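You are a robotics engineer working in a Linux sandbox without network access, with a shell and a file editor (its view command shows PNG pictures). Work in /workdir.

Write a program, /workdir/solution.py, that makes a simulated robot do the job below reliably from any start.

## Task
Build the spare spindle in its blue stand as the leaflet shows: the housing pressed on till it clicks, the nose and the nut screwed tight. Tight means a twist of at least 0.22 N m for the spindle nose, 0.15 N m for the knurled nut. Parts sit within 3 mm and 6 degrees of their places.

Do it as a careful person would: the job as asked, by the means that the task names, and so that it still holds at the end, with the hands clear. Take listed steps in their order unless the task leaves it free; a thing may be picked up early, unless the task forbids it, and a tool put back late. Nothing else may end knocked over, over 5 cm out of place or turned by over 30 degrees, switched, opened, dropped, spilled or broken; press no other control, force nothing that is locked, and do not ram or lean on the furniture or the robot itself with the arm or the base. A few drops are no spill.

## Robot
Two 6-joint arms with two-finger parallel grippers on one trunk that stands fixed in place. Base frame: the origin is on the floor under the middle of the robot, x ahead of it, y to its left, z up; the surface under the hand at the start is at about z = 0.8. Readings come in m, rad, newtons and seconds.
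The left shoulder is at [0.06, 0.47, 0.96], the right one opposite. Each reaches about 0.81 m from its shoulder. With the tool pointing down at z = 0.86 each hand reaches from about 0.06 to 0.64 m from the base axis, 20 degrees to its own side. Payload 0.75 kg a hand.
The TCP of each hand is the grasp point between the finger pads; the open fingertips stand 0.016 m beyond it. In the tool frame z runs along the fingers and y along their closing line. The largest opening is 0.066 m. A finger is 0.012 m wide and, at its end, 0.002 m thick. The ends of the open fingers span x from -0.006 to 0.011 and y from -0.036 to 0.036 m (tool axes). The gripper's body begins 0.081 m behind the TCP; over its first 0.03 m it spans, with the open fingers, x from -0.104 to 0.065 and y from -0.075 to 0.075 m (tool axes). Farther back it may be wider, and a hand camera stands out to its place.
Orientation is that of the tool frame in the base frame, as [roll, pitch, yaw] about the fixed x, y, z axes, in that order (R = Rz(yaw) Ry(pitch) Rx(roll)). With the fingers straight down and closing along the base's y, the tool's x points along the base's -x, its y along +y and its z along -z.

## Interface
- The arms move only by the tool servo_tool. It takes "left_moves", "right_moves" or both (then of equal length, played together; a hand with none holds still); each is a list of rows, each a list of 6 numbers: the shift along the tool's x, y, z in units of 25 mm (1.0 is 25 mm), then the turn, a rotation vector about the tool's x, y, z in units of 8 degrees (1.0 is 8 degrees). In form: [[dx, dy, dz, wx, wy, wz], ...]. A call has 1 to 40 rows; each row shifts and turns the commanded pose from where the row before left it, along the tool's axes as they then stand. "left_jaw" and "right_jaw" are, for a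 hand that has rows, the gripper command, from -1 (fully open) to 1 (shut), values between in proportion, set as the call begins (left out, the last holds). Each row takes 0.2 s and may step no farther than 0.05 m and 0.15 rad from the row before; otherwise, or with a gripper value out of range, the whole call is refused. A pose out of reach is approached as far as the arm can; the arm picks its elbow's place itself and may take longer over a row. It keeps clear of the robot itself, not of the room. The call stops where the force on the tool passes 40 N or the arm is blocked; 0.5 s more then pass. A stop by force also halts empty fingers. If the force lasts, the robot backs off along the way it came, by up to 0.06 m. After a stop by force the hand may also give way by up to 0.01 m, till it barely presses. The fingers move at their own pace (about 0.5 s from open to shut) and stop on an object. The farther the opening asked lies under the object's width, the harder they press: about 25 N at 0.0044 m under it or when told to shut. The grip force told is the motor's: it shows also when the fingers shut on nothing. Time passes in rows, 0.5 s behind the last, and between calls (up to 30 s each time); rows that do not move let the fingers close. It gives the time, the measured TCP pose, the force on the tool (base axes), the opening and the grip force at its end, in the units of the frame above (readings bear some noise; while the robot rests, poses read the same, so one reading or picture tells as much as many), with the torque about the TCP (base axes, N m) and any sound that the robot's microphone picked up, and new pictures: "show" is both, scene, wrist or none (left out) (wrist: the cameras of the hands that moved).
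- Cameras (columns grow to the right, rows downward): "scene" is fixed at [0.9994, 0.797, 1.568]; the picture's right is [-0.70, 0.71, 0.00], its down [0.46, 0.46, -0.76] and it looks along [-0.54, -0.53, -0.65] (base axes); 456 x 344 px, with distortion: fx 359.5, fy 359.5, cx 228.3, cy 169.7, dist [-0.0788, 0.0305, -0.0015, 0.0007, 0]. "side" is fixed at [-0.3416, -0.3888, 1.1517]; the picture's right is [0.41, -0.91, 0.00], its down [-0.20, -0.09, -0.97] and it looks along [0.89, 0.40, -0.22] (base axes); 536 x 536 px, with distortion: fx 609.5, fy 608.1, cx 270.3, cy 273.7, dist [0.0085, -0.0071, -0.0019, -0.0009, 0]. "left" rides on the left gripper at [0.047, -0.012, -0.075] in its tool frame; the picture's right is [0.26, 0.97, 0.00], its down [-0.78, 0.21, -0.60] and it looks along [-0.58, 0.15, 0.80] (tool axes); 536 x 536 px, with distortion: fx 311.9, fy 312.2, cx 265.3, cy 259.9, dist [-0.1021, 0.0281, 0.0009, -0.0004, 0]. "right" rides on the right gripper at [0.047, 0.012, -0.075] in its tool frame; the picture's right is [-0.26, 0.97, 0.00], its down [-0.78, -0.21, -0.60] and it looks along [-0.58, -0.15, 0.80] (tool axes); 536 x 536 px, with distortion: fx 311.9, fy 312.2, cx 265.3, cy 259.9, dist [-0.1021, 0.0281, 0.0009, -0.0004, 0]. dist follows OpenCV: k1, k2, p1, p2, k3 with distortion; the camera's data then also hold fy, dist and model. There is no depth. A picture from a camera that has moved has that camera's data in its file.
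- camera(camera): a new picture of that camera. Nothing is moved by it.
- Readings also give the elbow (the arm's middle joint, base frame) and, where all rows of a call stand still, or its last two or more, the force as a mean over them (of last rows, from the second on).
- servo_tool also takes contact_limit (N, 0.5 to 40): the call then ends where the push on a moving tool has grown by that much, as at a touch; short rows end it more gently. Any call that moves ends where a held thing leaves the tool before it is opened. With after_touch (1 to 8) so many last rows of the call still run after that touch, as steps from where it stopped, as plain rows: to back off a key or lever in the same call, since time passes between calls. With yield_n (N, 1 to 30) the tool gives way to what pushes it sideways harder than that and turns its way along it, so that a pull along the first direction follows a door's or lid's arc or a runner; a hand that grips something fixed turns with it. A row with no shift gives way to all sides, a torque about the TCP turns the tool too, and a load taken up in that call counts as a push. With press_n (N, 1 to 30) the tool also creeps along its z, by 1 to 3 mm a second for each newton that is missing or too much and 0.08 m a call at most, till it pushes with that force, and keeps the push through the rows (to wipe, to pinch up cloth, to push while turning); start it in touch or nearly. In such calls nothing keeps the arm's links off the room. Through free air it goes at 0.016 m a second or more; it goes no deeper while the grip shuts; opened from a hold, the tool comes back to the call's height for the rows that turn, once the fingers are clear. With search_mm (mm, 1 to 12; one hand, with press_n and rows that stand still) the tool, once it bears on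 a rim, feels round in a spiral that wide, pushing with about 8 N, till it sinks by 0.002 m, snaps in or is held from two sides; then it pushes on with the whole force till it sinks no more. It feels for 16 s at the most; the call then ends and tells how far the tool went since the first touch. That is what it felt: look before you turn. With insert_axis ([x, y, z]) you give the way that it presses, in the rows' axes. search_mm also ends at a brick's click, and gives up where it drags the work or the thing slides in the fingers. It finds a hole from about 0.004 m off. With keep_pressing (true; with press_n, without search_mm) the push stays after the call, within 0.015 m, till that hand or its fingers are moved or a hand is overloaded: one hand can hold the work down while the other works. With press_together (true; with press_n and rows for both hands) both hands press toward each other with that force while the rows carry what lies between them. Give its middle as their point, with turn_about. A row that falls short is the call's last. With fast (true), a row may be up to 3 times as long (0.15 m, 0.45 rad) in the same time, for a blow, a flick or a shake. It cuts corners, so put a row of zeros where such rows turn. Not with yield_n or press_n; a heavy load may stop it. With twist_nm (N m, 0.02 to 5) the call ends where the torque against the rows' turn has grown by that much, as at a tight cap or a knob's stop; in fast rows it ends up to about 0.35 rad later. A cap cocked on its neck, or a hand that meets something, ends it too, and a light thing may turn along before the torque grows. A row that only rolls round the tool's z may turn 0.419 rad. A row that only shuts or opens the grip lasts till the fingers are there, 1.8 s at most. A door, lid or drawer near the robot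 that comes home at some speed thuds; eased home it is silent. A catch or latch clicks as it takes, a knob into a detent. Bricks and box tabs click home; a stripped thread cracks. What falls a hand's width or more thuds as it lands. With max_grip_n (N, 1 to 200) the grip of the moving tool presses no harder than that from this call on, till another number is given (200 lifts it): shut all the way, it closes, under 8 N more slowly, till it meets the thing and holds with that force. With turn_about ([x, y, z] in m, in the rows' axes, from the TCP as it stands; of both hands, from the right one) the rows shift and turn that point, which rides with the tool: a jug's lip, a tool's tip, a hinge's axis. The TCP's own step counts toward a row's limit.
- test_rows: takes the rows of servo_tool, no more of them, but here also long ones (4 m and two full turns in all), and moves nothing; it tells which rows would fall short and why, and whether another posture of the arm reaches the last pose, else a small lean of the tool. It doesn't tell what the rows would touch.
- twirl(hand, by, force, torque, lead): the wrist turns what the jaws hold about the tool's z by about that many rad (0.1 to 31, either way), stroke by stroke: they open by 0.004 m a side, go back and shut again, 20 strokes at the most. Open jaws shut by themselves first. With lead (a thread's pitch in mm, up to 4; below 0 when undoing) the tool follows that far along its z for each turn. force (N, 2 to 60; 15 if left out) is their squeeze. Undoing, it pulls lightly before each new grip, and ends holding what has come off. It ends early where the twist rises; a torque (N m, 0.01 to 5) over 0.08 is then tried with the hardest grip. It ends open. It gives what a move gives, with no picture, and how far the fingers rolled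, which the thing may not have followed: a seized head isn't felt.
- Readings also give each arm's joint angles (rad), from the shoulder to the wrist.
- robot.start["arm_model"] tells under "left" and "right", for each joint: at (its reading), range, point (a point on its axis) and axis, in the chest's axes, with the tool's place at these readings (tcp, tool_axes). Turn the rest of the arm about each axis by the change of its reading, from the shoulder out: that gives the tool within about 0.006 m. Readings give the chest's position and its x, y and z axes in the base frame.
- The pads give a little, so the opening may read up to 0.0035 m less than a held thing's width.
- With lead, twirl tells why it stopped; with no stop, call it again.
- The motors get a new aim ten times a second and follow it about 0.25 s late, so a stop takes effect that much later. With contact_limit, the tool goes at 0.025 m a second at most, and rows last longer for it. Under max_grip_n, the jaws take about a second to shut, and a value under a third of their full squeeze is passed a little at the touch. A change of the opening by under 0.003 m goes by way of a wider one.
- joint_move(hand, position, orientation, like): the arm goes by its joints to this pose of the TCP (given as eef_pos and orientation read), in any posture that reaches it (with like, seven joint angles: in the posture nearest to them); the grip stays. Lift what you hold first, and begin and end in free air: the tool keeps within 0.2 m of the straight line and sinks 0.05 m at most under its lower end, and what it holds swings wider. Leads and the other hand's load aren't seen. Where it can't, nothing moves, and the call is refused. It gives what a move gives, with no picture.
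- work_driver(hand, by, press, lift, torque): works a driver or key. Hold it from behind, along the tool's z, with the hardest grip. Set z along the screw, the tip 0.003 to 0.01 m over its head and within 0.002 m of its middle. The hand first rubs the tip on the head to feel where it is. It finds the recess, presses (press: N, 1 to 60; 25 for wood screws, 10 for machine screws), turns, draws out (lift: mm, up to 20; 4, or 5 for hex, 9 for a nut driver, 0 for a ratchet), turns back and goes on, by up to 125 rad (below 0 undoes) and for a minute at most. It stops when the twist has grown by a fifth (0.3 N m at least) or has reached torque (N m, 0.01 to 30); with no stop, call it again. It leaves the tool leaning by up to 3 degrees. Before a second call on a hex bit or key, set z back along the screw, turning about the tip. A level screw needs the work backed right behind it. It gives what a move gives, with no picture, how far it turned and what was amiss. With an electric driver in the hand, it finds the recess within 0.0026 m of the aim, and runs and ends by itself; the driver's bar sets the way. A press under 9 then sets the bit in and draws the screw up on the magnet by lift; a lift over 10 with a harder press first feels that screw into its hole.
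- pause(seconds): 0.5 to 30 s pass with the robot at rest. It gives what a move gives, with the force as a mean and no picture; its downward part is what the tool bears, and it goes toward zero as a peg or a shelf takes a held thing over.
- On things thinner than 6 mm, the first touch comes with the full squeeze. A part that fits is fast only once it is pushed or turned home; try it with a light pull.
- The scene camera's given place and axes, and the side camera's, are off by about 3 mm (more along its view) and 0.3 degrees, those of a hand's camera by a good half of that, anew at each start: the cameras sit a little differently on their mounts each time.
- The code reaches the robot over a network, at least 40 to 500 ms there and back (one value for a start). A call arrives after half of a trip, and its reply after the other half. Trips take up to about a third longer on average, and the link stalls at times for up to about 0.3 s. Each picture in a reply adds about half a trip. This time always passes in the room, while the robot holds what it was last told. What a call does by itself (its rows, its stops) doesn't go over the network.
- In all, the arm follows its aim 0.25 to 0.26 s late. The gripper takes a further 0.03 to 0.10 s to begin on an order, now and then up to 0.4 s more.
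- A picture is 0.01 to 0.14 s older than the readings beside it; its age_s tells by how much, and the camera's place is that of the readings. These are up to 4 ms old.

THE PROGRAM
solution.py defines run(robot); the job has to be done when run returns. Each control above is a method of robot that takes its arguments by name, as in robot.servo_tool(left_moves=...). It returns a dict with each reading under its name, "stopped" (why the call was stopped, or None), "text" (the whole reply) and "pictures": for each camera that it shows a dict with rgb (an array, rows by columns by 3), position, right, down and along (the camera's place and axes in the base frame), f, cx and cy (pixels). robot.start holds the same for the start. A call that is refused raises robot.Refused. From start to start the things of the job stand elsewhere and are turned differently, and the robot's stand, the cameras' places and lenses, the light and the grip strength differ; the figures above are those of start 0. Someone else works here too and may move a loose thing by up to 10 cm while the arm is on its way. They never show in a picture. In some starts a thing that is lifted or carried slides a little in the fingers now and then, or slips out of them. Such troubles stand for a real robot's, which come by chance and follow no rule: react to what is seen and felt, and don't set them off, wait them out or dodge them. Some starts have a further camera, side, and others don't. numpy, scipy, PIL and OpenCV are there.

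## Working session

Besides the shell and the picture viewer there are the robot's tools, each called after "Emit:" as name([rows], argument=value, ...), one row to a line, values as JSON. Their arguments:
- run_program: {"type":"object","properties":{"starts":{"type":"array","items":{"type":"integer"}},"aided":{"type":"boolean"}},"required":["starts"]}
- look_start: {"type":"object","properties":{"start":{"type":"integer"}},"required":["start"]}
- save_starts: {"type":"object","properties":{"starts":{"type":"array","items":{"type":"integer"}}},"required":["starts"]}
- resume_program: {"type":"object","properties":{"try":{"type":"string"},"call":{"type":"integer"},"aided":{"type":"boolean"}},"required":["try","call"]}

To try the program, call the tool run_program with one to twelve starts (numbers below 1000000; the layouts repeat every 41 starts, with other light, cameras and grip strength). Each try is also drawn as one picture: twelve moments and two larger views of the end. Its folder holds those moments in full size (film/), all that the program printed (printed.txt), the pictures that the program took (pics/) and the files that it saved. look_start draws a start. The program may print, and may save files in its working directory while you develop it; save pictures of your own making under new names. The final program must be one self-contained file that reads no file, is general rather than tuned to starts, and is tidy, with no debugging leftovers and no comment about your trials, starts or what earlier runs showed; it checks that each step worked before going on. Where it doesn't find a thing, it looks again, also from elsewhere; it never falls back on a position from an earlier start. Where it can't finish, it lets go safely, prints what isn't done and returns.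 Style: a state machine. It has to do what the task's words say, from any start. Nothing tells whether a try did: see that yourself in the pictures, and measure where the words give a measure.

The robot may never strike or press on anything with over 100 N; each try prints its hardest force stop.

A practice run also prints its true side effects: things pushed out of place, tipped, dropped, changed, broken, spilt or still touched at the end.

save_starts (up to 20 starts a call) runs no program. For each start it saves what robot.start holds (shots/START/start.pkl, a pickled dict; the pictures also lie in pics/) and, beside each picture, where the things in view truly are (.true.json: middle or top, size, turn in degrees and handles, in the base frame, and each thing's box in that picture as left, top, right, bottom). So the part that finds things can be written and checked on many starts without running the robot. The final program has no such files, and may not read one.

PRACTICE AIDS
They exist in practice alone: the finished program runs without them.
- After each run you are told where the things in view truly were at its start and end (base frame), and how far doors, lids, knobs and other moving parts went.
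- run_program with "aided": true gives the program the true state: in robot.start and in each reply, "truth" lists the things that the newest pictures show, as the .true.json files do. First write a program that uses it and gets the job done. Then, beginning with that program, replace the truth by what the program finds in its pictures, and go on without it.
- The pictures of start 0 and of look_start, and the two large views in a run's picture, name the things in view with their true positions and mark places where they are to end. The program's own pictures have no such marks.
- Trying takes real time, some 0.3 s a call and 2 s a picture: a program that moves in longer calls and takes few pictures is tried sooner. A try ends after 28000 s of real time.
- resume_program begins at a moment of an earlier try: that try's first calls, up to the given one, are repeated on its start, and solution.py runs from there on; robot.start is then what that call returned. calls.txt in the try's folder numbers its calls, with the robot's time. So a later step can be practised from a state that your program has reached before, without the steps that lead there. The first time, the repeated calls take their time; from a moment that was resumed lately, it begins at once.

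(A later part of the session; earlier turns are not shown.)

```bash
cd /workdir; cat src/10_geometry.py src/20_shapes.py src/30_kit.py
```

```text
"""Builds the spare spindle in its blue stand, in the order of the leaflet.

All places are kept in the frame of the kit board: the origin is on the mat under the middle of the stand, z is up.
The hand cameras fit wire models to the edges in their pictures. That finds the parts, and it also corrects each
arm's readings, which are off by some degrees.
"""
import functools
import itertools

import cv2
import numpy as np
from scipy.sparse.csgraph import dijkstra
from scipy.spatial import ConvexHull
from scipy.spatial.distance import cdist
from scipy.spatial.transform import Rotation

MM = 1e-3
DEG = np.pi / 180
UP = np.array([0.0, 0.0, 1.0])


# ---------------------------------------------------------------- geometry

def unit(v):
    return v / (np.linalg.norm(v, axis=-1, keepdims=True) + 1e-15)


def cross(a, b):
    return a[..., [1, 2, 0]] * b[..., [2, 0, 1]] - a[..., [2, 0, 1]] * b[..., [1, 2, 0]]


def angle_between(a, b):
    return np.arccos(np.clip(unit(a) @ unit(b), -1, 1))


def about_y(a):
    c, s = np.cos(a), np.sin(a)
    return np.array([[c, 0, s], [0, 1, 0], [-s, 0, c]])


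def about_z(a):
    c, s = np.cos(a), np.sin(a)
    return np.array([[c, -s, 0], [s, c, 0], [0, 0, 1]])


def rotation(vector):
    return cv2.Rodrigues(np.asarray(vector, float))[0]


def rotation_vector(matrix):
    return Rotation.from_matrix(matrix).as_rotvec()


def swing(a, b):
    """The least rotation that takes direction a to direction b."""
    axis = cross(a, b)
    if np.linalg.norm(axis) < 1e-9:
        axis = cross(a, np.array([0.6, 0.48, 0.64]))
    return rotation(unit(axis) * angle_between(a, b))


def frame(turn=None, place=(0, 0, 0)):
    pose = np.eye(4)
    if turn is not None:
        pose[:3, :3] = turn
    pose[:3, 3] = place
    return pose


def inverse(pose):
    return frame(pose[:3, :3].T, -pose[:3, 3] @ pose[:3, :3])


def apply(pose, points):
    return points @ pose[:3, :3].T + pose[:3, 3]


def shifted(pose, by):
    return frame(pose[:3, :3], pose[:3, 3] + by)


def moved(pose, twist):
    """The pose shifted by twist[:3] and turned by twist[3:] about its own origin."""
    return frame(rotation(twist[3:]) @ pose[:3, :3], pose[:3, 3] + twist[:3])


def twist_between(start, end):
    return np.concatenate([end[:3, 3] - start[:3, 3], rotation_vector(end[:3, :3] @ start[:3, :3].T)])


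def turned_about(pose, point, turn):
    return frame(turn @ pose[:3, :3], turn @ (pose[:3, 3] - point) + point)


def circle(count, phase=0.0):
    a = phase + np.arange(count) * 2 * np.pi / count
    return np.stack([np.cos(a), np.sin(a), 0 * a], 1)


def spread(place, turn):
    """Covariance of a pose from the deviations of its place and of its turn (one number or three each)."""
    return np.diag(np.concatenate([np.broadcast_to(place, 3), np.broadcast_to(turn, 3)]) ** 2)
# ---------------------------------------------------------------- shapes
# A shape gives its edges as seen from an eye (points, tangents, outward normals, labels), tells which points it hides
# from that eye, and has a cloud of surface points for clearance checks. Sizes are given in mm.

class Lathe:
    """A turned body. The profile of (radius, height) runs outward along the bottom and up the outer wall."""

    def __init__(self, profile, faint=()):
        self.start = np.array([p[:2] for p in profile], float) * MM
        self.end = np.roll(self.start, -1, 0)
        along = unit(self.end - self.start)
        self.normal = np.stack([along[:, 1], -along[:, 0]], 1)
        self.corner_normal = unit(self.normal + np.roll(self.normal, 1, 0))
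        self.rims = [i for i, (r, _) in enumerate(self.start) if r > 0 and i not in faint]
        self.walls = [i for i in range(len(profile))
                      if self.normal[i, 0] > 0.2 and self.end[i, 1] - self.start[i, 1] > 1.4 * MM]
        self.radius, self.height = self.start.max(0)
        self.middle = UP * (self.height + self.start[:, 1].min()) / 2
        self.reach = np.hypot(self.radius, self.height - self.middle[2])
        levels = np.linspace(self.start[:, 1].min(), self.height, int(self.height / (5 * MM)) + 2)
        radii = [self.radius_at(z) for z in levels]
        self.cloud = np.vstack([circle(int(r / MM) + 6) * r + UP * z for r, z in zip(radii, levels)])

    def radius_at(self, z):
        (r0, z0), (r1, z1) = self.start.T, self.end.T
        spans = (z0 - 1e-9 <= z) & (z <= z1 + 1e-9) & (z1 > z0)
        return np.max((r0 + (r1 - r0) * (z - z0) / np.where(spans, z1 - z0, 1))[spans], initial=0)

    def edges(self, eye, step):
        found = []
        distance, bearing = np.hypot(eye[0], eye[1]), np.arctan2(eye[1], eye[0])
        for i in self.rims:
            r, z = self.start[i]
            out = circle(max(12, int(2 * np.pi * r / step)), bearing)
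            normal = out * self.corner_normal[i, 0] + UP * self.corner_normal[i, 1]
            found.append((out * r + UP * z, cross(UP, out), normal, np.full(len(out), i)))
        for i in self.walls:
            (r, z), (nr, nz), run = self.start[i], self.normal[i], self.end[i] - self.start[i]
            grazing = (r - nz / nr * (eye[2] - z)) / max(distance, 1e-9)
            if abs(grazing) < 1:
                count = max(1, int(np.linalg.norm(run) / step))
                line = self.start[i] + (np.arange(count)[:, None] + 0.5) / count * run
                for side in (-1, 1):
                    out = np.repeat(circle(1, bearing + side * np.arccos(grazing)), count, 0)
                    found.append((line[:, :1] * out + line[:, 1:] * UP, nr * UP - nz * out, nr * out + nz * UP,
                                  np.full(count, 100 + i)))
        return [np.concatenate(column) for column in zip(*found)]

    def crossings(self, points, eye):
        """For each point and face, how far along the way to the eye the face is met (nan where it is not)."""
        ray = eye - points
        a, b, c = [(u[:, :2] * v[:, :2]).sum(1)[:, None] for u, v in ((ray, ray), (points, ray), (points, points))]
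        z, dz = points[:, 2:], ray[:, 2:]
        (r0, z0), (r1, z1) = self.start.T, self.end.T
        with np.errstate(all="ignore"):
            t = (z0 - z) / dz
            rr = a * t * t + 2 * b * t + c
            best = np.where((z0 == z1) & ((rr - r0 * r0) * (rr - r1 * r1) <= 0) & (t > 0) & (t < 1), t, np.nan)
            slope = (r1 - r0) / (z1 - z0)
            u, v = r0 + slope * (z - z0), slope * dz
            a, b = a - v * v, b - u * v
            root = np.sqrt(b * b - a * (c - u * u))
            for t in ((root - b) / a, (-root - b) / a):
                at = z + t * dz
                best = np.fmax(best, np.where((t > 0) & (t < 1) & ((at - z0) * (at - z1) <= 0), t, np.nan))
        return best

    def hides(self, points, eye):
        return np.isfinite(self.crossings(points, eye)).any(1)


class Hull:
    """A convex body around some points."""

    def __init__(self, corners):
        self.corners = np.array(corners, float) * MM
        planes = np.unique(ConvexHull(self.corners).equations.round(7), axis=0)
        self.normals, self.offsets = planes[:, :3], planes[:, 3]
        self.middle = (self.corners.min(0) + self.corners.max(0)) / 2
        self.reach = np.linalg.norm(self.corners - self.middle, axis=1).max()
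        bevels = [way for way in itertools.product((-1.0, 0, 1), repeat=3) if np.count_nonzero(way) > 1]
        self.ways = np.vstack([self.normals, unit(np.array(bevels))]).T
        self.extents = (self.corners @ self.ways).max(0)

    def wires(self):
        """Points along the edges and across the faces."""
        pairs = {tuple(sorted(pair)) for face in ConvexHull(self.corners).simplices
                 for pair in itertools.combinations(face, 2)}
        points = np.vstack([np.linspace(a, b, int(np.linalg.norm(b - a) / 0.012) + 2) for a, b in self.corners[list(pairs)]])
        return points[np.unique((points / 0.005).round(), axis=0, return_index=True)[1]]

    def distance(self, points):
        return (points @ self.ways - self.extents).max(-1)

    def hides(self, points, eye):
        outside, rate = points @ self.normals.T + self.offsets, (eye - points) @ self.normals.T
        with np.errstate(all="ignore"):
            t = -outside / rate
        return np.where(rate < 0, t, 0).max(1, initial=0) < np.where(rate >= 0, t, 1).min(1, initial=1)


def box(x, y, z):
    return Hull(list(itertools.product(x, y, z)))


class Block(Hull):
    """An upright block with rounded corners. Its foot lies in its own shadow and gives no edge."""

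    def __init__(self, length, width, bottom, top, rounding):
        self.half = np.array([length / 2 - rounding, width / 2 - rounding, 0]) * MM
        self.bottom, self.top, self.rounding = bottom * MM, top * MM, rounding * MM
        out = circle(16, np.pi / 16)
        rim = out * self.rounding + np.sign(out) * self.half
        super().__init__(np.vstack([rim + UP * self.bottom, rim + UP * self.top]) / MM)
        rim = self.rim(4 * MM)[0]
        self.cloud = np.vstack([rim * scale + UP * self.top for scale in (1, 0.85, 0.7, 0.55)]
                               + [rim[::2] + UP * z for z in np.arange(self.bottom, self.top, 8 * MM)])

    def rim(self, step):
        points, normals = [], []
        for quarter in range(4):
            turn = about_z(quarter * np.pi / 2)
            a, b, _ = np.abs(self.half @ turn)
            count, bend = max(2, int(2 * b / step)), int(self.rounding * np.pi / 2 / step + 0.5)
            along = np.concatenate([((np.arange(count) + 0.5) / count * 2 - 1) * b, np.full(bend, b)])
            bearing = np.concatenate([np.zeros(count), (np.arange(bend) + 0.5) / max(bend, 1) * np.pi / 2])
            out = np.stack([np.cos(bearing), np.sin(bearing), 0 * bearing], 1)
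            points.append((np.stack([a + 0 * along, along, 0 * along], 1) + out * self.rounding) @ turn.T)
            normals.append(out @ turn.T)
        return np.vstack(points), np.vstack(normals)

    def edges(self, eye, step):
        rim, out = self.rim(step)
        found = [(rim + UP * self.top, cross(UP, out), unit(out + UP), np.zeros(len(rim), int))]
        count = int((self.top - self.bottom) / step)
        levels = self.bottom + (np.arange(count)[:, None] + 0.5) / max(count, 1) * (self.top - self.bottom)
        for signs, side in itertools.product(np.sign(circle(4, np.pi / 4)), (-1, 1)):
            corner = signs * self.half
            x, y, _ = eye - corner
            out = circle(1, np.arctan2(y, x) + side * np.arccos(min(1, self.rounding / np.hypot(x, y))))
            if count > 2 and (out * signs >= 0).all():
                out = np.repeat(out, count, 0)
                found.append((corner + out * self.rounding + levels * UP, UP + 0 * out, out, np.full(count, 100)))
        return [np.concatenate(column) for column in zip(*found)]


class Stand(Block):
    """The blue block with its round pocket."""

    def __init__(self):
        super().__init__(110, 110, 0, 33, 8)
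        self.pocket = Lathe([(27.75, 33), (26.6, 31.7), (26.6, 25)], faint=(2,))
        self.pocket.corner_normal[:] = (-0.7, 0.7)
        self.pocket.walls = []

    def edges(self, eye, step):
        rims = self.pocket.edges(eye, step)
        rims[3] = rims[3] + 1
        return [np.concatenate(pair) for pair in zip(super().edges(eye, step), rims)]

    def hides(self, points, eye):
        (mouth, _), (wall, level), (_, floor) = self.pocket.start
        within = (np.hypot(points[:, 0], points[:, 1]) < mouth) & (points[:, 2] > floor)
        out = points + (eye - points) * np.maximum((level - points[:, 2:]) / (eye[2] - points[:, 2:]), 0)
        walled = (np.hypot(out[:, 0], out[:, 1]) > wall) & (points[:, 2] < level)
        return np.where(within, walled, super().hides(points, eye))


class Thing:
    """A shape at a pose. `doubt` is the covariance of that pose, or None while the pose is taken as known."""

    def __init__(self, name, shape, pose=None, doubt=None):
        self.name, self.shape, self.pose, self.doubt = name, shape, pose, doubt

    @property
    def place(self):
        return self.pose[:3, 3]

    @property
    def axis(self):
        return self.pose[:3, 2]

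    @property
    def middle(self):
        return apply(self.pose, self.shape.middle)

    def hides(self, points, eye):
        sight = unit(points - eye)
        offset = self.middle - eye
        hidden = offset @ offset - (sight @ offset) ** 2 < self.shape.reach ** 2
        if hidden.any():
            back = inverse(self.pose)
            hidden[hidden] = self.shape.hides(apply(back, points[hidden]), apply(back, eye))
        return hidden
# ---------------------------------------------------------------- the kit

TABLE = -10 * MM
STAND_TOP = 33 * MM
BOARD = Thing("board", box((-125, 135), (-280, 280), (-10, -2)), frame())

PROFILES = {
    "rear cover": [(5.1, 0), (25, 0), (26, 0.9), (26, 19), (21.8, 19), (21.8, 24.8), (20.6, 26), (14.2, 26), (13.2, 24.9),
                   (13.2, 20), (5.1, 20)],
    "small bearing": [(5.3, 0), (12.7, 0), (12.7, 12), (10.9, 12), (7.2, 12), (5.3, 12)],
    "rotor": [(0, 0), (4.8, 0), (4.8, 28), (7.7, 28), (7.7, 33), (14.5, 33), (14.5, 39.3), (14.5, 71.4), (14.5, 77.7),
              (12.3, 80), (9.9, 80), (9.9, 88), (7.2, 88), (7.2, 146.3), (7.2, 154.8), (5.3, 156), (5.3, 140), (0, 140)],
    "motor housing": [(22, 0), (26.1, 0), (26.1, 10.2), (26.1, 26.2), (26.1, 65), (23.8, 65), (23.8, 73.8), (23, 75),
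                      (20.3, 75), (20.3, 60), (16, 60), (16, 10), (22, 10)],
    "cooling fan": [(8, 0), (19, 0), (19, 10), (17.4, 10), (10.6, 10), (8.3, 10)],
    "large bearing": [(7.9, 0), (15.7, 0), (15.7, 13), (14, 13), (9.7, 13), (8, 13)],
    "spindle nose": [(24.5, 0), (27.6, 0), (27.6, 18.9), (20.1, 36), (8, 36), (8, 32), (24.5, 14)],
    "dust ring": [(7.7, 0), (14.1, 0), (14.1, 9), (8.5, 9), (7.7, 7.9)],
    "brass collet": [(3.2, 0), (3.9, 0), (5.2, 9.7), (5.9, 9.7), (5.9, 18), (3.9, 18), (3.2, 17)],
    "long trimming burr": [(0, 0), (2.3, 0), (2.8, 0.8), (2.8, 28.5), (4, 28.5), (4, 31.4), (3.4, 31.4), (3.4, 50), (0, 50)],
    "knurled nut": [(7.7, 0), (12.6, 0), (12.6, 18), (10.3, 22.6), (4.5, 22.6), (4.5, 18.5), (7.7, 18.5)],
}

# name: height of the grip on the part, height of its foot when it first meets its seat, and when it is home
PLACES = {
    "rear cover": (13, 33, 25),
    "small bearing": (9.5, 51, 45),
    "rotor": (66, 57, 29),
    "motor housing": (50, 185, 45),
    "cooling fan": (6, 185, 117),
    "large bearing": (8, 185, 127),
    "spindle nose": (11, 185, 114),
    "dust ring": (5.5, 185, 145),
    "brass collet": (15, 185, 175),
    "long trimming burr": (41, 193, 175),
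    "knurled nut": (11, 225, 178.5),
}


class Part(Thing):
    def __init__(self, name):
        super().__init__(name, Lathe(PROFILES[name]))
        self.grip, self.entry, self.seat = np.array(PLACES[name]) * MM
        self.width = 2 * self.shape.radius_at(self.grip)


def fixtures():
    """What is fixed to the board."""
    def at(x, y):
        return frame(None, (x * MM, y * MM, 0))
    return [Thing("board", Block(260, 560, -10, -0.5, 0.1), at(5, 0)),
            Thing("mat", Block(254, 554, -1, 0, 0.1), at(5, 0)),
            Thing("label", Block(13, 130, -1, 0.2, 0.1), at(-113, 0)),
            Thing("stand", Stand(), at(0, 0)),
            Thing("rotor block", Block(47, 47, 0, 30, 4.6), at(80, 225)),
            Thing("burr block", Block(103.5, 35, 0, 12, 4.7), at(55, -220))]


def furniture():
    """What stands around the board."""
    shelf = [(x, y, z) for x in (-120, 215) for y, z in ((-365, 365), (-365, 325), (-520, 225), (-520, 400))]
    easel = [(x, y, z) for y in (300, 770) for x, z in ((-110, -10), (10, 265), (40, 265), (130, -10))]
    return [Hull(shelf), Hull(easel), box((-175, 700), (-700, -490), (-10, 600)),
            box((170, 400), (-105, -70), (85, 135)), box((270, 400), (-125, -50), (-10, 135)),
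            box((320, 650), (-300, 200), (-10, 280)), box((245, 345), (180, 600), (-10, 100)),
            box((-900, -180), (-900, 900), (-100, 25))]
```

```bash
cd /workdir; cat src/40_vision.py src/50_arm.py
```

```text
# ---------------------------------------------------------------- pictures

class View:
    """A picture, its lens, and the camera's pose with its covariance."""

    def __init__(self, picture, pose, doubt=None, mask=None):
        self.rgb, self.pose, self.expected, self.doubt = picture["rgb"], pose, pose, doubt
        self.focal = np.array([picture["f"], picture.get("fy", picture["f"])])
        self.centre = np.array([picture["cx"], picture["cy"]])
        self.distortion = np.array(picture.get("dist", np.zeros(5)), float)
        self.size = np.array(self.rgb.shape[1::-1])
        self.smooth = cv2.GaussianBlur(self.rgb.astype(np.float32), (0, 0), 0.7)
        self.mask = np.zeros(self.rgb.shape[:2], np.uint8) if mask is None else mask

    @property
    def eye(self):
        return self.pose[:3, 3]

    def pixels(self, local):
        flat = np.clip(local[..., :2] / np.maximum(local[..., 2:], 1e-3), -2, 2)
        x, y = flat[..., 0], flat[..., 1]
        k1, k2, p1, p2, k3 = self.distortion
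        r = x * x + y * y
        gain = 1 + r * (k1 + r * (k2 + r * k3))
        return np.stack([x * gain + 2 * p1 * x * y + p2 * (r + 2 * x * x),
                         y * gain + p1 * (r + 2 * y * y) + 2 * p2 * x * y], -1) * self.focal + self.centre

    def project(self, points):
        return self.pixels((points - self.eye) @ self.pose[:3, :3])

    def rays(self, pixels):
        lens = np.array([[self.focal[0], 0, self.centre[0]], [0, self.focal[1], self.centre[1]], [0, 0, 1]])
        flat = cv2.undistortPointsIter(np.array(pixels, float).reshape(-1, 1, 2), lens, self.distortion, None, None,
                                       (cv2.TERM_CRITERIA_COUNT, 12, 0)).reshape(-1, 2)
        return unit(np.column_stack([flat, np.ones(len(flat))])) @ self.pose[:3, :3].T

    def on_level(self, pixels, z):
        rays = self.rays(pixels)
        return self.eye + rays * ((z - self.eye[2]) / np.minimum(rays[:, 2:], -1e-3))

    def shows(self, points):
        """Which points fall inside the picture and beside the hand's own fingers."""
        pixels = self.project(points)
        ok = ((points - self.eye) @ self.pose[:3, 2] > 0.02) & (pixels > 3).all(-1) & (pixels < self.size - 4).all(-1)
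        ok[ok] = self.mask[pixels[ok, 1].astype(int), pixels[ok, 0].astype(int)] == 0
        return ok

    def colours(self, pixels):
        pixels = pixels.astype(np.float32)
        return cv2.remap(self.smooth, pixels[..., 0], pixels[..., 1], cv2.INTER_LINEAR, borderMode=cv2.BORDER_REPLICATE)

    def outline(self, thing, hiders=(), spacing=3.0):
        """The visible edges of a thing, in its own frame: points, tangents, labels."""
        eye = apply(inverse(thing.pose), self.eye)
        step = spacing * np.linalg.norm(eye - thing.shape.middle) / self.focal[0]
        points, tangents, normals, labels = thing.shape.edges(eye, step)
        lifted = points + normals * 0.15 * MM
        placed = apply(thing.pose, lifted)
        ok = self.shows(placed)
        ok[ok] = ~thing.shape.hides(lifted[ok], eye)
        for hider in hiders:
            if hider is not thing and ok.any():
                ok[ok] = ~hider.hides(placed[ok], self.eye)
        return points[ok], tangents[ok], labels[ok]

    def across(self, points, tangents):
        """Pixels of edge points, the edges' normals there, and how far a point's shift moves it along that normal."""
        pixels = self.project(points)
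        slopes = (self.project(points[:, None] + np.eye(3) * 1e-5) - pixels[:, None]) / 1e-5
        along = unit(np.einsum("nij,ni->nj", slopes, tangents))
        normals = np.stack([along[:, 1], -along[:, 0]], 1)
        return pixels, normals, np.einsum("nij,nj->ni", slopes, normals)

    def steps(self, pixels, normals, reach):
        """Offsets and strengths (0 to 1) of the steps in colour along each normal."""
        k = np.arange(-reach - 1, reach + 2)
        line = pixels[:, None] + k[:, None] * normals[:, None]
        aside = 1.2 * np.stack([-normals[:, 1], normals[:, 0]], 1)[:, None]
        colour = (self.colours(line) + self.colours(line + aside) + self.colours(line - aside)) / 3
        slope = np.linalg.norm(colour[:, 2:] - colour[:, :-2], axis=2) / 2
        a, b, c = slope[:, :-2], slope[:, 1:-1], slope[:, 2:]
        offsets = k[2:-2] + np.clip(0.5 * (a - c) / np.minimum(a - 2 * b + c, -1e-6), -0.5, 0.5)
        contrast = (b / (colour[:, 2:-2].mean(2) + 25)) ** 2
        return offsets, np.where((b > a) & (b >= c), contrast / (contrast + 0.06 ** 2), 0)

    def edge_maps(self, blur):
        """Blurred edge strength for each of twelve directions."""
        gx, gy = (cv2.Sobel(self.smooth, cv2.CV_32F, *d) / 8 for d in ((1, 0), (0, 1)))
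        xx, yy, xy = (gx * gx).sum(2), (gy * gy).sum(2), (gx * gy).sum(2)
        contrast = (xx + yy) / (self.smooth.mean(2) + 25) ** 2
        strength = contrast / (contrast + 0.06 ** 2) * (self.mask == 0)
        direction = np.arctan2(2 * xy, xx - yy) / 2
        return np.array([cv2.GaussianBlur((strength * np.cos(direction - k * np.pi / 12) ** 8).astype(np.float32),
                                          (0, 0), blur) for k in range(12)])

    def edge_score(self, maps, pixels, normals):
        direction = np.round(np.arctan2(normals[..., 1], normals[..., 0]) * 12 / np.pi).astype(int) % 12
        whole = np.round(pixels).astype(int)
        inside = np.clip(whole, 0, self.size - 1)
        return maps[direction, inside[..., 1], inside[..., 0]] * (whole == inside).all(-1)


def nearest_steps(offsets, strengths, expected, width):
    """Where the picture's edge lies near each expected offset, and how surely there is one."""
    weight = strengths * np.exp(-0.5 * ((offsets - expected[:, None]) / width) ** 2)
    total = weight.sum(1)
    return (weight * offsets).sum(1) / (total + 1e-9), total / (total + 0.15)


def fit(views, things, hiders, widths=(3, 2, 1.3, 0.9, 0.7)):
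    """Moves the cameras and things that are in doubt until the things' edges lie on those in the pictures.

    `hiders` lists for each view what may stand in the way. Returns for each view and thing how many edge points
    were in sight and what share of them was found.
    """
    free = [item for item in list(views) + list(things) if item.doubt is not None]
    slot = {item: np.arange(6 * k, 6 * k + 6) for k, item in enumerate(free)}
    first = {item: item.expected if item in views else item.pose for item in free}
    prior = np.zeros((6 * len(free),) * 2)
    for item in free:
        prior[np.ix_(slot[item], slot[item])] = np.linalg.inv(item.doubt)
    support, outlines, matrix = {}, {}, prior
    for stage, width in enumerate(widths):
        if stage % 2 == 0:
            outlines = {(view, thing): view.outline(thing, hidden, 3.0 if width < 1.5 else 4.5)
                        for view, hidden in zip(views, hiders) for thing in things}
        terms = []
        for (view, thing), (points, tangents, _) in outlines.items():
            support[view, thing] = (len(points), 0.0)
            if len(points):
                points = apply(thing.pose, points)
                pixels, normals, pull = view.across(points, tangents @ thing.pose[:3, :3].T)
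                jacobian = np.zeros((len(points), len(prior)))
                for item, sign in ((view, -1), (thing, 1)):
                    if item in slot:
                        jacobian[:, slot[item]] = sign * np.hstack([pull, cross(points - item.pose[:3, 3], pull)])
                terms.append((view, thing, jacobian, *view.steps(pixels, normals, int(2.5 * width + 2))))
        so_far = np.concatenate([twist_between(first[item], item.pose) for item in free] + [[]])
        change = np.zeros(len(prior))
        for _ in range(5):
            matrix, vector = prior.copy(), -prior @ so_far
            for view, thing, jacobian, offsets, strengths in terms:
                offset, sure = nearest_steps(offsets, strengths, jacobian @ change, width)
                weighted = jacobian.T * sure / (2 * width) ** 2
                matrix += weighted @ jacobian
                vector += weighted @ offset
                support[view, thing] = (len(sure), sure.mean())
            change = np.linalg.solve(matrix, vector)
        for item in free:
            item.pose = moved(item.pose, change[slot[item]])
    doubt = np.linalg.inv(matrix)
    for item in free:
        item.doubt = doubt[np.ix_(slot[item], slot[item])]
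    return support


def turn_onto_edges(view, things, pivot, span, step):
    """Turns the camera about a pivot, within a span, to where the things' edges match best."""
    outlines = [(thing, *view.outline(thing, things, 7.0)[:2]) for thing in things]
    points = np.vstack([apply(thing.pose, p) for thing, p, _ in outlines])
    if len(points) == 0:
        return
    normals = view.across(points, np.vstack([t @ thing.pose[:3, :3].T for thing, _, t in outlines]))[1]
    maps = view.edge_maps(0.45 * step * view.focal[0])
    turns = Rotation.from_rotvec(list(itertools.product(np.arange(-span, span + 1e-6, step), repeat=3))).as_matrix()
    scores = np.concatenate([view.edge_score(maps, view.project((points - pivot) @ batch + pivot), normals).sum(1)
                             for batch in np.array_split(turns, 1 + len(turns) // 200)])
    view.pose = turned_about(view.pose, pivot, turns[scores.argmax()])
# ---------------------------------------------------------------- arms

UPPER_ARM, FOREARM, HAND, BEND = 0.30594, 0.3, 0.1997, 0.1974
LOWEST = np.array([-3.0, -1.75, 0.1, -2.9, 0.2, -2.9])
HIGHEST = np.array([3.0, 1.17, 3.0, 2.9, 2.1, 2.9])
SLACK = np.array([2.5, 8.0, 7.0, 2.0, 4.0, 1.5]) * 1e-3    # half of each joint's dead band, rad
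SAG = np.array([0.0, -8.0, -7.5, 0.0, -2.0, 0.0]) * 1e-3   # command less reading in the middle of that band
STIFFNESS = np.array([43.0, 265.0, 227.0, 10.4, 37.0, 10.4])  # N m per rad
FULL_OPENING = 0.066
PINCH = np.array([4.0, 0, 15.0]) * MM                       # where the fingertips bear on a part

# One finger, in the tool frame less half the opening: its tip and its root, and the edges that its camera sees well.
FINGER = [[(x, y, 15.9) for x in (-1.6, 8.4) for y in (0, 1.6)] + [(x, y, -37) for x in (-20, 19) for y in (5, 24.5)],
          [(x, y, z) for y in (5.5, 27) for x, z in
           ((19, -37), (26, -44), (28, -51), (25, -58), (19, -81), (-21, -81), (-25.5, -52), (-20, -37))]]
FINGER_EDGES = np.array([[(-3.02, 0.22, 11.45), (-23.67, 5.90, -46.53)], [(-0.96, -0.17, 15.64), (7.31, 0.08, 16.36)],
                         [(0.81, 2.00, -5.16), (-15.66, 6.43, -52.02)], [(2.49, 1.92, -4.32), (9.50, 5.25, -39.49)],
                         [(9.28, 2.34, 11.82), (14.92, 14.76, -16.41)]]) * MM
FINGER_HULLS = [(side, Hull(np.array(corners) * (1, side, 1))) for corners in FINGER for side in (-1, 1)]
PALM_HULLS = [box((-104, -20), (-24, 24), (-130, -81)), box((-34, 30), (-75, 75), (-112, -81)),
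              box((25, 65), (-35, 35), (-112, -70)), box((-45, 45), (-45, 45), (-235, -112))]


def hand_hulls(tool, opening):
    return ([Thing("finger", hull, shifted(tool, tool[:3, 1] * side * opening / 2)) for side, hull in FINGER_HULLS]
            + [Thing("palm", hull, tool) for hull in PALM_HULLS])


class FingerEdges:
    """The edges of both open fingers, as a shape."""
    middle = np.zeros(3)

    def __init__(self, opening):
        t = np.linspace(0, 1, 25)[:, None, None]
        start, end = FINGER_EDGES[:, 0], FINGER_EDGES[:, 1]
        points = (start + t * (end - start)).reshape(-1, 3) + (0, opening / 2, 0)
        tangents = np.tile(unit(end - start), (len(t), 1))
        self.points, self.tangents = (np.vstack([v, v * (1, -1, 1)]) for v in (points, tangents))

    def edges(self, eye, step):
        return self.points, self.tangents, 0 * self.points, np.zeros(len(self.points), int)

    def hides(self, points, eye):
        return np.zeros(len(points), bool)


class Arm:
    """One arm: its readings, its command, and a Kalman filter on how the true pose differs from the read one.

    The filter's states are offsets of the six joints, sag of three of them, a shift and a tilt of the shoulder, an
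    offset of the tool, and a rest that holds only near the present posture.
    """
    REST = np.repeat([0.7 * MM, 0.15 * DEG], 3)
    PRIOR = np.concatenate([np.array([1.5, 1, 1, 3, 3, 3]) * DEG, np.full(3, 1 * DEG), np.full(3, 10 * MM),
                            np.full(2, 0.3 * DEG), np.repeat([1 * MM, 0.2 * DEG], 3), REST])

    def __init__(self, side, reply):
        self.side, self.sign = side, 1 if side == "left" else -1
        self.shoulder = np.array([0.06, 0.47 * self.sign, 0.96])
        self.base = frame()
        self.errors, self.doubt = np.zeros(len(self.PRIOR)), np.diag(self.PRIOR ** 2)
        self.q = self.seen_at = None
        self.read(reply)
        self.edges = np.array([SAG - SLACK, SAG + SLACK])
        self.aim = self.forward(self.q + self.band(self.q).mean(0))
        self.jaw = FULL_OPENING
        self.held = self.in_hand = None
        self.mount = None
        self.parked = np.array([-1.15 * self.sign, -0.8, 2.25, 0, 1.1, 0])

    # kinematics as the motors tell it, in the robot's frame

    def links(self, q):
        """The tool's pose, and each joint's axis with a point on it."""
        waist = about_z(q[0])
        fore = waist @ about_y(q[1] + q[2])
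        rolled = fore @ about_z(q[3])
        tool = rolled @ about_y(q[4]) @ about_z(q[5])
        elbow = self.shoulder + UPPER_ARM * (waist @ about_y(q[1] + BEND))[:, 2]
        wrist = elbow + FOREARM * fore[:, 2]
        axes = np.array([UP, waist[:, 1], waist[:, 1], fore[:, 2], rolled[:, 1], tool[:, 2]])
        return frame(tool, wrist + HAND * tool[:, 2]), axes, np.array([self.shoulder] * 2 + [elbow] + [wrist] * 3)

    def forward(self, q):
        return self.links(q)[0]

    def jacobian(self, q, point=np.zeros(3)):
        """Twist of a point of the tool for each joint's turn."""
        tool, axes, pivots = self.links(q)
        return np.hstack([cross(axes, apply(tool, point) - pivots), axes]).T

    def backward(self, tool):
        """Joints for a pose, with the elbow up and the wrist bent forward; None if it is out of reach."""
        x, y, z = wrist = tool[:3, 3] - HAND * tool[:3, 2] - self.shoulder
        bend = (wrist @ wrist - UPPER_ARM ** 2 - FOREARM ** 2) / (2 * UPPER_ARM * FOREARM)
        if abs(bend) > 1:
            return None
        waist, elbow = np.arctan2(y, x), np.arccos(bend)
        lift = np.arctan2(np.hypot(x, y), z) - np.arctan2(FOREARM * np.sin(elbow), UPPER_ARM + FOREARM * bend)
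        hand = (about_z(waist) @ about_y(lift + elbow)).T @ tool[:3, :3]
        return np.array([waist, lift - BEND, elbow + BEND, np.arctan2(hand[1, 2], hand[0, 2]),
                         np.arccos(np.clip(hand[2, 2], -1, 1)), np.arctan2(hand[2, 1], -hand[2, 0])])

    def nearest(self, tool, q, damping=0.003):
        """Joints for a pose, found by small steps from q."""
        for _ in range(6):
            jacobian, miss = self.jacobian(q), twist_between(self.forward(q), tool)
            q = q + np.linalg.solve(jacobian.T @ jacobian + damping ** 2 * np.eye(6), jacobian.T @ miss)
        return q

    def read(self, reply):
        def value(name):
            return np.array(reply[f"{self.side}_{name}"], float)
        joints = value("joint angles")[[0, 1, 3, 4, 5, 6]] * np.array([-self.sign, 1, 1, -self.sign, 1, -self.sign])
        pose = frame(Rotation.from_euler("xyz", value("orientation")).as_matrix(), value("eef_pos"))
        self.q = self.nearest(pose, joints, 0.02)
        self.unexplained = inverse(self.forward(self.q)) @ pose
        self.opening = float(value("gripper_width"))
        self.force, self.torque = value("force"), value("torque")

    # the true pose, in the board's frame

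    def tool_at(self, q, errors=None):
        e = self.errors if errors is None else errors
        upper, fore, hand = np.sin(q[1] + BEND), np.sin(q[1] + q[2]), np.sin(q[1] + q[2] + q[4] * np.cos(q[3]))
        sag = np.array([0, e[6] * (0.55 * upper + 0.35 * fore + 0.1 * hand), e[7] * (0.78 * fore + 0.22 * hand),
                        0, e[8] * hand, 0])
        tool = turned_about(self.forward(q + e[:6] + sag), self.shoulder, rotation([e[12], e[13], 0]))
        return moved(self.base @ shifted(tool, e[9:12]) @ moved(frame(), e[14:20]), e[20:])

    @property
    def tool(self):
        return self.tool_at(self.q) @ self.unexplained

    def joints_for(self, tool, near=None):
        """The readings at which the tool truly has that pose; None if it is out of reach."""
        q = self.backward(inverse(self.base) @ tool) if near is None else near
        for _ in range(3 if near is None else 4):
            if q is None:
                return None
            wanted = self.forward(q) @ inverse(self.tool_at(q)) @ tool
            q = self.backward(wanted) if near is None else self.nearest(wanted, q)
        return q

    def heading(self, point):
        """The bearing of a point from the shoulder."""
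        x, y, _ = point - apply(self.base, self.shoulder)
        return np.arctan2(y, x)

    def strain(self, q):
        """How awkward a posture is; infinite if the arm cannot take it."""
        if q is None or (q < LOWEST).any() or (q > HIGHEST).any() or q[2] < 0.52:
            return np.inf
        return (min((q[3] / 0.9) ** 2, 1 + abs(q[3]) / 2) + (q[5] / 2.5) ** 2 + (max(0.85 - q[2], 0) / 0.3) ** 2
                + (max(0.42 - q[4], 0) / 0.12) ** 2)

    def spheres(self, q):
        """Spheres (x, y, z, radius) around the forearm and the hand."""
        tool, _, pivots = self.links(q)
        forearm = pivots[2] + np.linspace(0, 1, 6)[:, None] * (pivots[3] - pivots[2])
        hand = np.array([(0, 0, -150, 50), (0, 45, -100, 40), (0, -45, -100, 40), (35, 0, -95, 38), (-68, 0, -100, 42)]
                        + [(0, side * (self.opening / MM / 2 + y), z, r) for side in (-1, 1)
                           for y, z, r in ((15, -50, 30), (10, -18, 20), (3, 6, 12))]) * MM
        points = apply(self.base, np.vstack([forearm, apply(tool, hand[:, :3])]) + self.errors[9:12])
        return np.column_stack([points, np.concatenate([np.full(6, 0.045), hand[:, 3]])])

    def cloud(self, q, opening):
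        """Points (x, y, z, radius) of the forearm and the hand."""
        points = np.vstack([apply(hull.pose, hull.shape.wires) for hull in hand_hulls(self.tool_at(q), opening)])
        return np.vstack([self.spheres(q)[:6], np.column_stack([points, np.full(len(points), 4 * MM)])])

    def camera(self):
        """The camera's pose, and its change with each state of the filter."""
        if self.seen_at is not None:
            keep = np.exp(-np.abs(self.q - self.seen_at).sum() / 1.0 - 0.02)
            scale = np.concatenate([np.ones(20), np.full(6, keep)])
            self.errors = self.errors * scale
            self.doubt = self.doubt * np.outer(scale, scale) + np.diag((1 - scale ** 2) * self.PRIOR ** 2)
        self.seen_at = self.q
        mount = self.unexplained @ self.mount
        pose = self.tool_at(self.q) @ mount
        slopes = [twist_between(pose, self.tool_at(self.q, self.errors + step) @ mount) / 1e-6
                  for step in np.eye(len(self.errors)) * 1e-6]
        return pose, np.array(slopes).T

    def view(self, picture):
        pose, slopes = self.camera()
        view = View(picture, pose, slopes @ self.doubt @ slopes.T)
        for hull in hand_hulls(self.tool, self.opening)[:4]:
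            corners = hull.shape.corners
            t = np.linspace(0, 1, 7)[:, None, None, None]
            points = apply(hull.pose, (corners[:, None] * t + corners * (1 - t)).reshape(-1, 3))
            points = points[(points - view.eye) @ view.pose[:3, 2] > 8 * MM]
            cv2.fillConvexPoly(view.mask, cv2.convexHull(np.round(view.project(points)).astype(np.int32)), 1)
        view.mask = cv2.dilate(view.mask, cv2.getStructuringElement(cv2.MORPH_ELLIPSE, (9, 9)))
        view.slopes = slopes
        return view

    def learn(self, view):
        """Takes a view's fitted camera pose into the filter."""
        slopes = view.slopes
        before = slopes @ self.doubt @ slopes.T
        gain = self.doubt @ slopes.T @ np.linalg.inv(before)
        self.doubt = self.doubt - gain @ (before - view.doubt) @ gain.T
        for _ in range(3):
            pose = self.tool_at(self.q) @ self.unexplained @ self.mount
            self.errors = self.errors + gain @ twist_between(pose, view.pose)

    def find_mount(self, picture, reply):
        """Finds how the camera sits on the hand from the edges of the open fingers."""
        read = frame(Rotation.from_euler("xyz", reply[f"{self.side}_orientation"]).as_matrix(),
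                     reply[f"{self.side}_eef_pos"])
        view = View(picture, inverse(read) @ camera_pose(picture), spread(1.5 * MM, 0.2 * DEG))
        fit([view], [Thing("fingers", FingerEdges(self.opening), frame())], [[]], (6, 4, 3, 2, 1.3, 0.9, 0.7))
        self.mount = view.pose

    # commands

    def band(self, q):
        """Command less reading of each joint while it turns back and forth. The shoulder's band grows with the reach."""
        reach = max(0, 0.55 * np.sin(q[1] + BEND) + 0.4 * np.sin(q[1] + q[2]))
        return self.edges - np.outer([43e-3, 7e-3], [0, reach, 0, 0, 0, 0])

    def lag(self):
        return self.nearest(self.aim, self.q, 0.02) - self.q

    def learn_band(self, before):
        """A joint that has just moved freely stands at an edge of its dead band, which shows where that edge lies."""
        motion, (low, high) = self.q - before, self.lag() - self.band(self.q)
        back, forth = (0.9 * np.clip(sense * motion / 3e-3 - 0.7, 0, 1) for sense in (-1, 1))
        low, high = np.where(low < 0, 0.7 + back / 4, back) * low, np.where(high > 0, 0.7 + forth / 4, forth) * high
        width = np.clip(self.edges[1] - self.edges[0] + 0.3 * (high - low), 1.2 * SLACK, 3.5 * SLACK)
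        self.edges = np.where(abs(low) > abs(high), self.edges[0] + low + np.outer([0, 1], width),
                              self.edges[1] + high - np.outer([1, 0], width))

    def rows(self, path, pace, push):
        """Rows along a path of joints. Each joint's command leads by its dead band, and by what makes the push."""
        low, high = self.band(self.q)
        rows, last, within = [], self.q, np.clip((self.lag() - low) / (high - low), 0, 1)
        for goal in path:
            jacobian, (low, high) = self.jacobian(last), self.band(goal)
            within = np.clip(within + (goal - last) / 4e-3, 0, 1)
            lead = low + within * (high - low) + jacobian.T @ push / STIFFNESS
            travel = np.abs(jacobian * (goal - last))
            count = int(max(np.linalg.norm(travel[:3].sum(1)) / 0.05, np.linalg.norm(travel[3:].sum(1)) / 0.17) / pace)
            for share in np.linspace(0, 1, count + 2)[0 if count else 1:]:
                rows += self.rows_to(self.forward(last + share * (goal - last) + lead))
            last = goal
        return rows

    def rows_to(self, aim, step=0.047):
        twist = twist_between(self.aim, aim)
        count = 1 + int(max(np.linalg.norm(twist[:3]) / step, np.linalg.norm(twist[3:]) / 0.148))
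        rows = []
        for _ in range(count):
            local = twist.reshape(2, 3) @ self.aim[:3, :3] / count
            rows.append([float(v) for v in (local / [[0.025], [8 * DEG]]).ravel()])
            self.aim = moved(self.aim, twist / count)
        return rows

    def nudged(self, point, shift, turn):
        """The command that shifts a point of the tool so far, though some joints may stay within their dead bands."""
        low, high = self.band(self.q)
        lag, jacobian = np.clip(self.lag(), low, high), self.jacobian(self.q)
        joints = np.linalg.solve(jacobian.T @ jacobian + 1e-4 * np.eye(6), jacobian.T)
        here = apply(self.tool_at(self.q), point)
        lever = np.array([apply(self.tool_at(self.q + step), point) - here for step in np.eye(6) * 1e-6]).T / 1e-6
        command = np.concatenate([shift, turn]).reshape(2, 3) @ self.base[:3, :3]
        for _ in range(200):
            lead = lag + joints @ command.ravel()
            command[0] += 0.4 * (shift - lever @ (lead - np.clip(lead, low, high))) @ self.base[:3, :3]
        return moved(self.aim, command.ravel())

    def slant(self, q, aside):
        """A steep way down, per unit of height, along which neither the shoulder nor the elbow has to turn back."""
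        _, axes, pivots = self.links(q)
        shoulder, elbow = cross(axes[1], pivots[3] - pivots[1:3])
        way = 0.5 * shoulder / -shoulder[2] + 0.5 * elbow / -elbow[2] + UP
        return self.base[:3, :3] @ (way / max(1, np.linalg.norm(way) / 0.3) - UP + aside * axes[1])


def camera_pose(picture):
    axes = np.column_stack([picture["right"], picture["down"], picture["along"]])
    return frame(Rotation.from_matrix(axes).as_matrix(), picture["position"])
```

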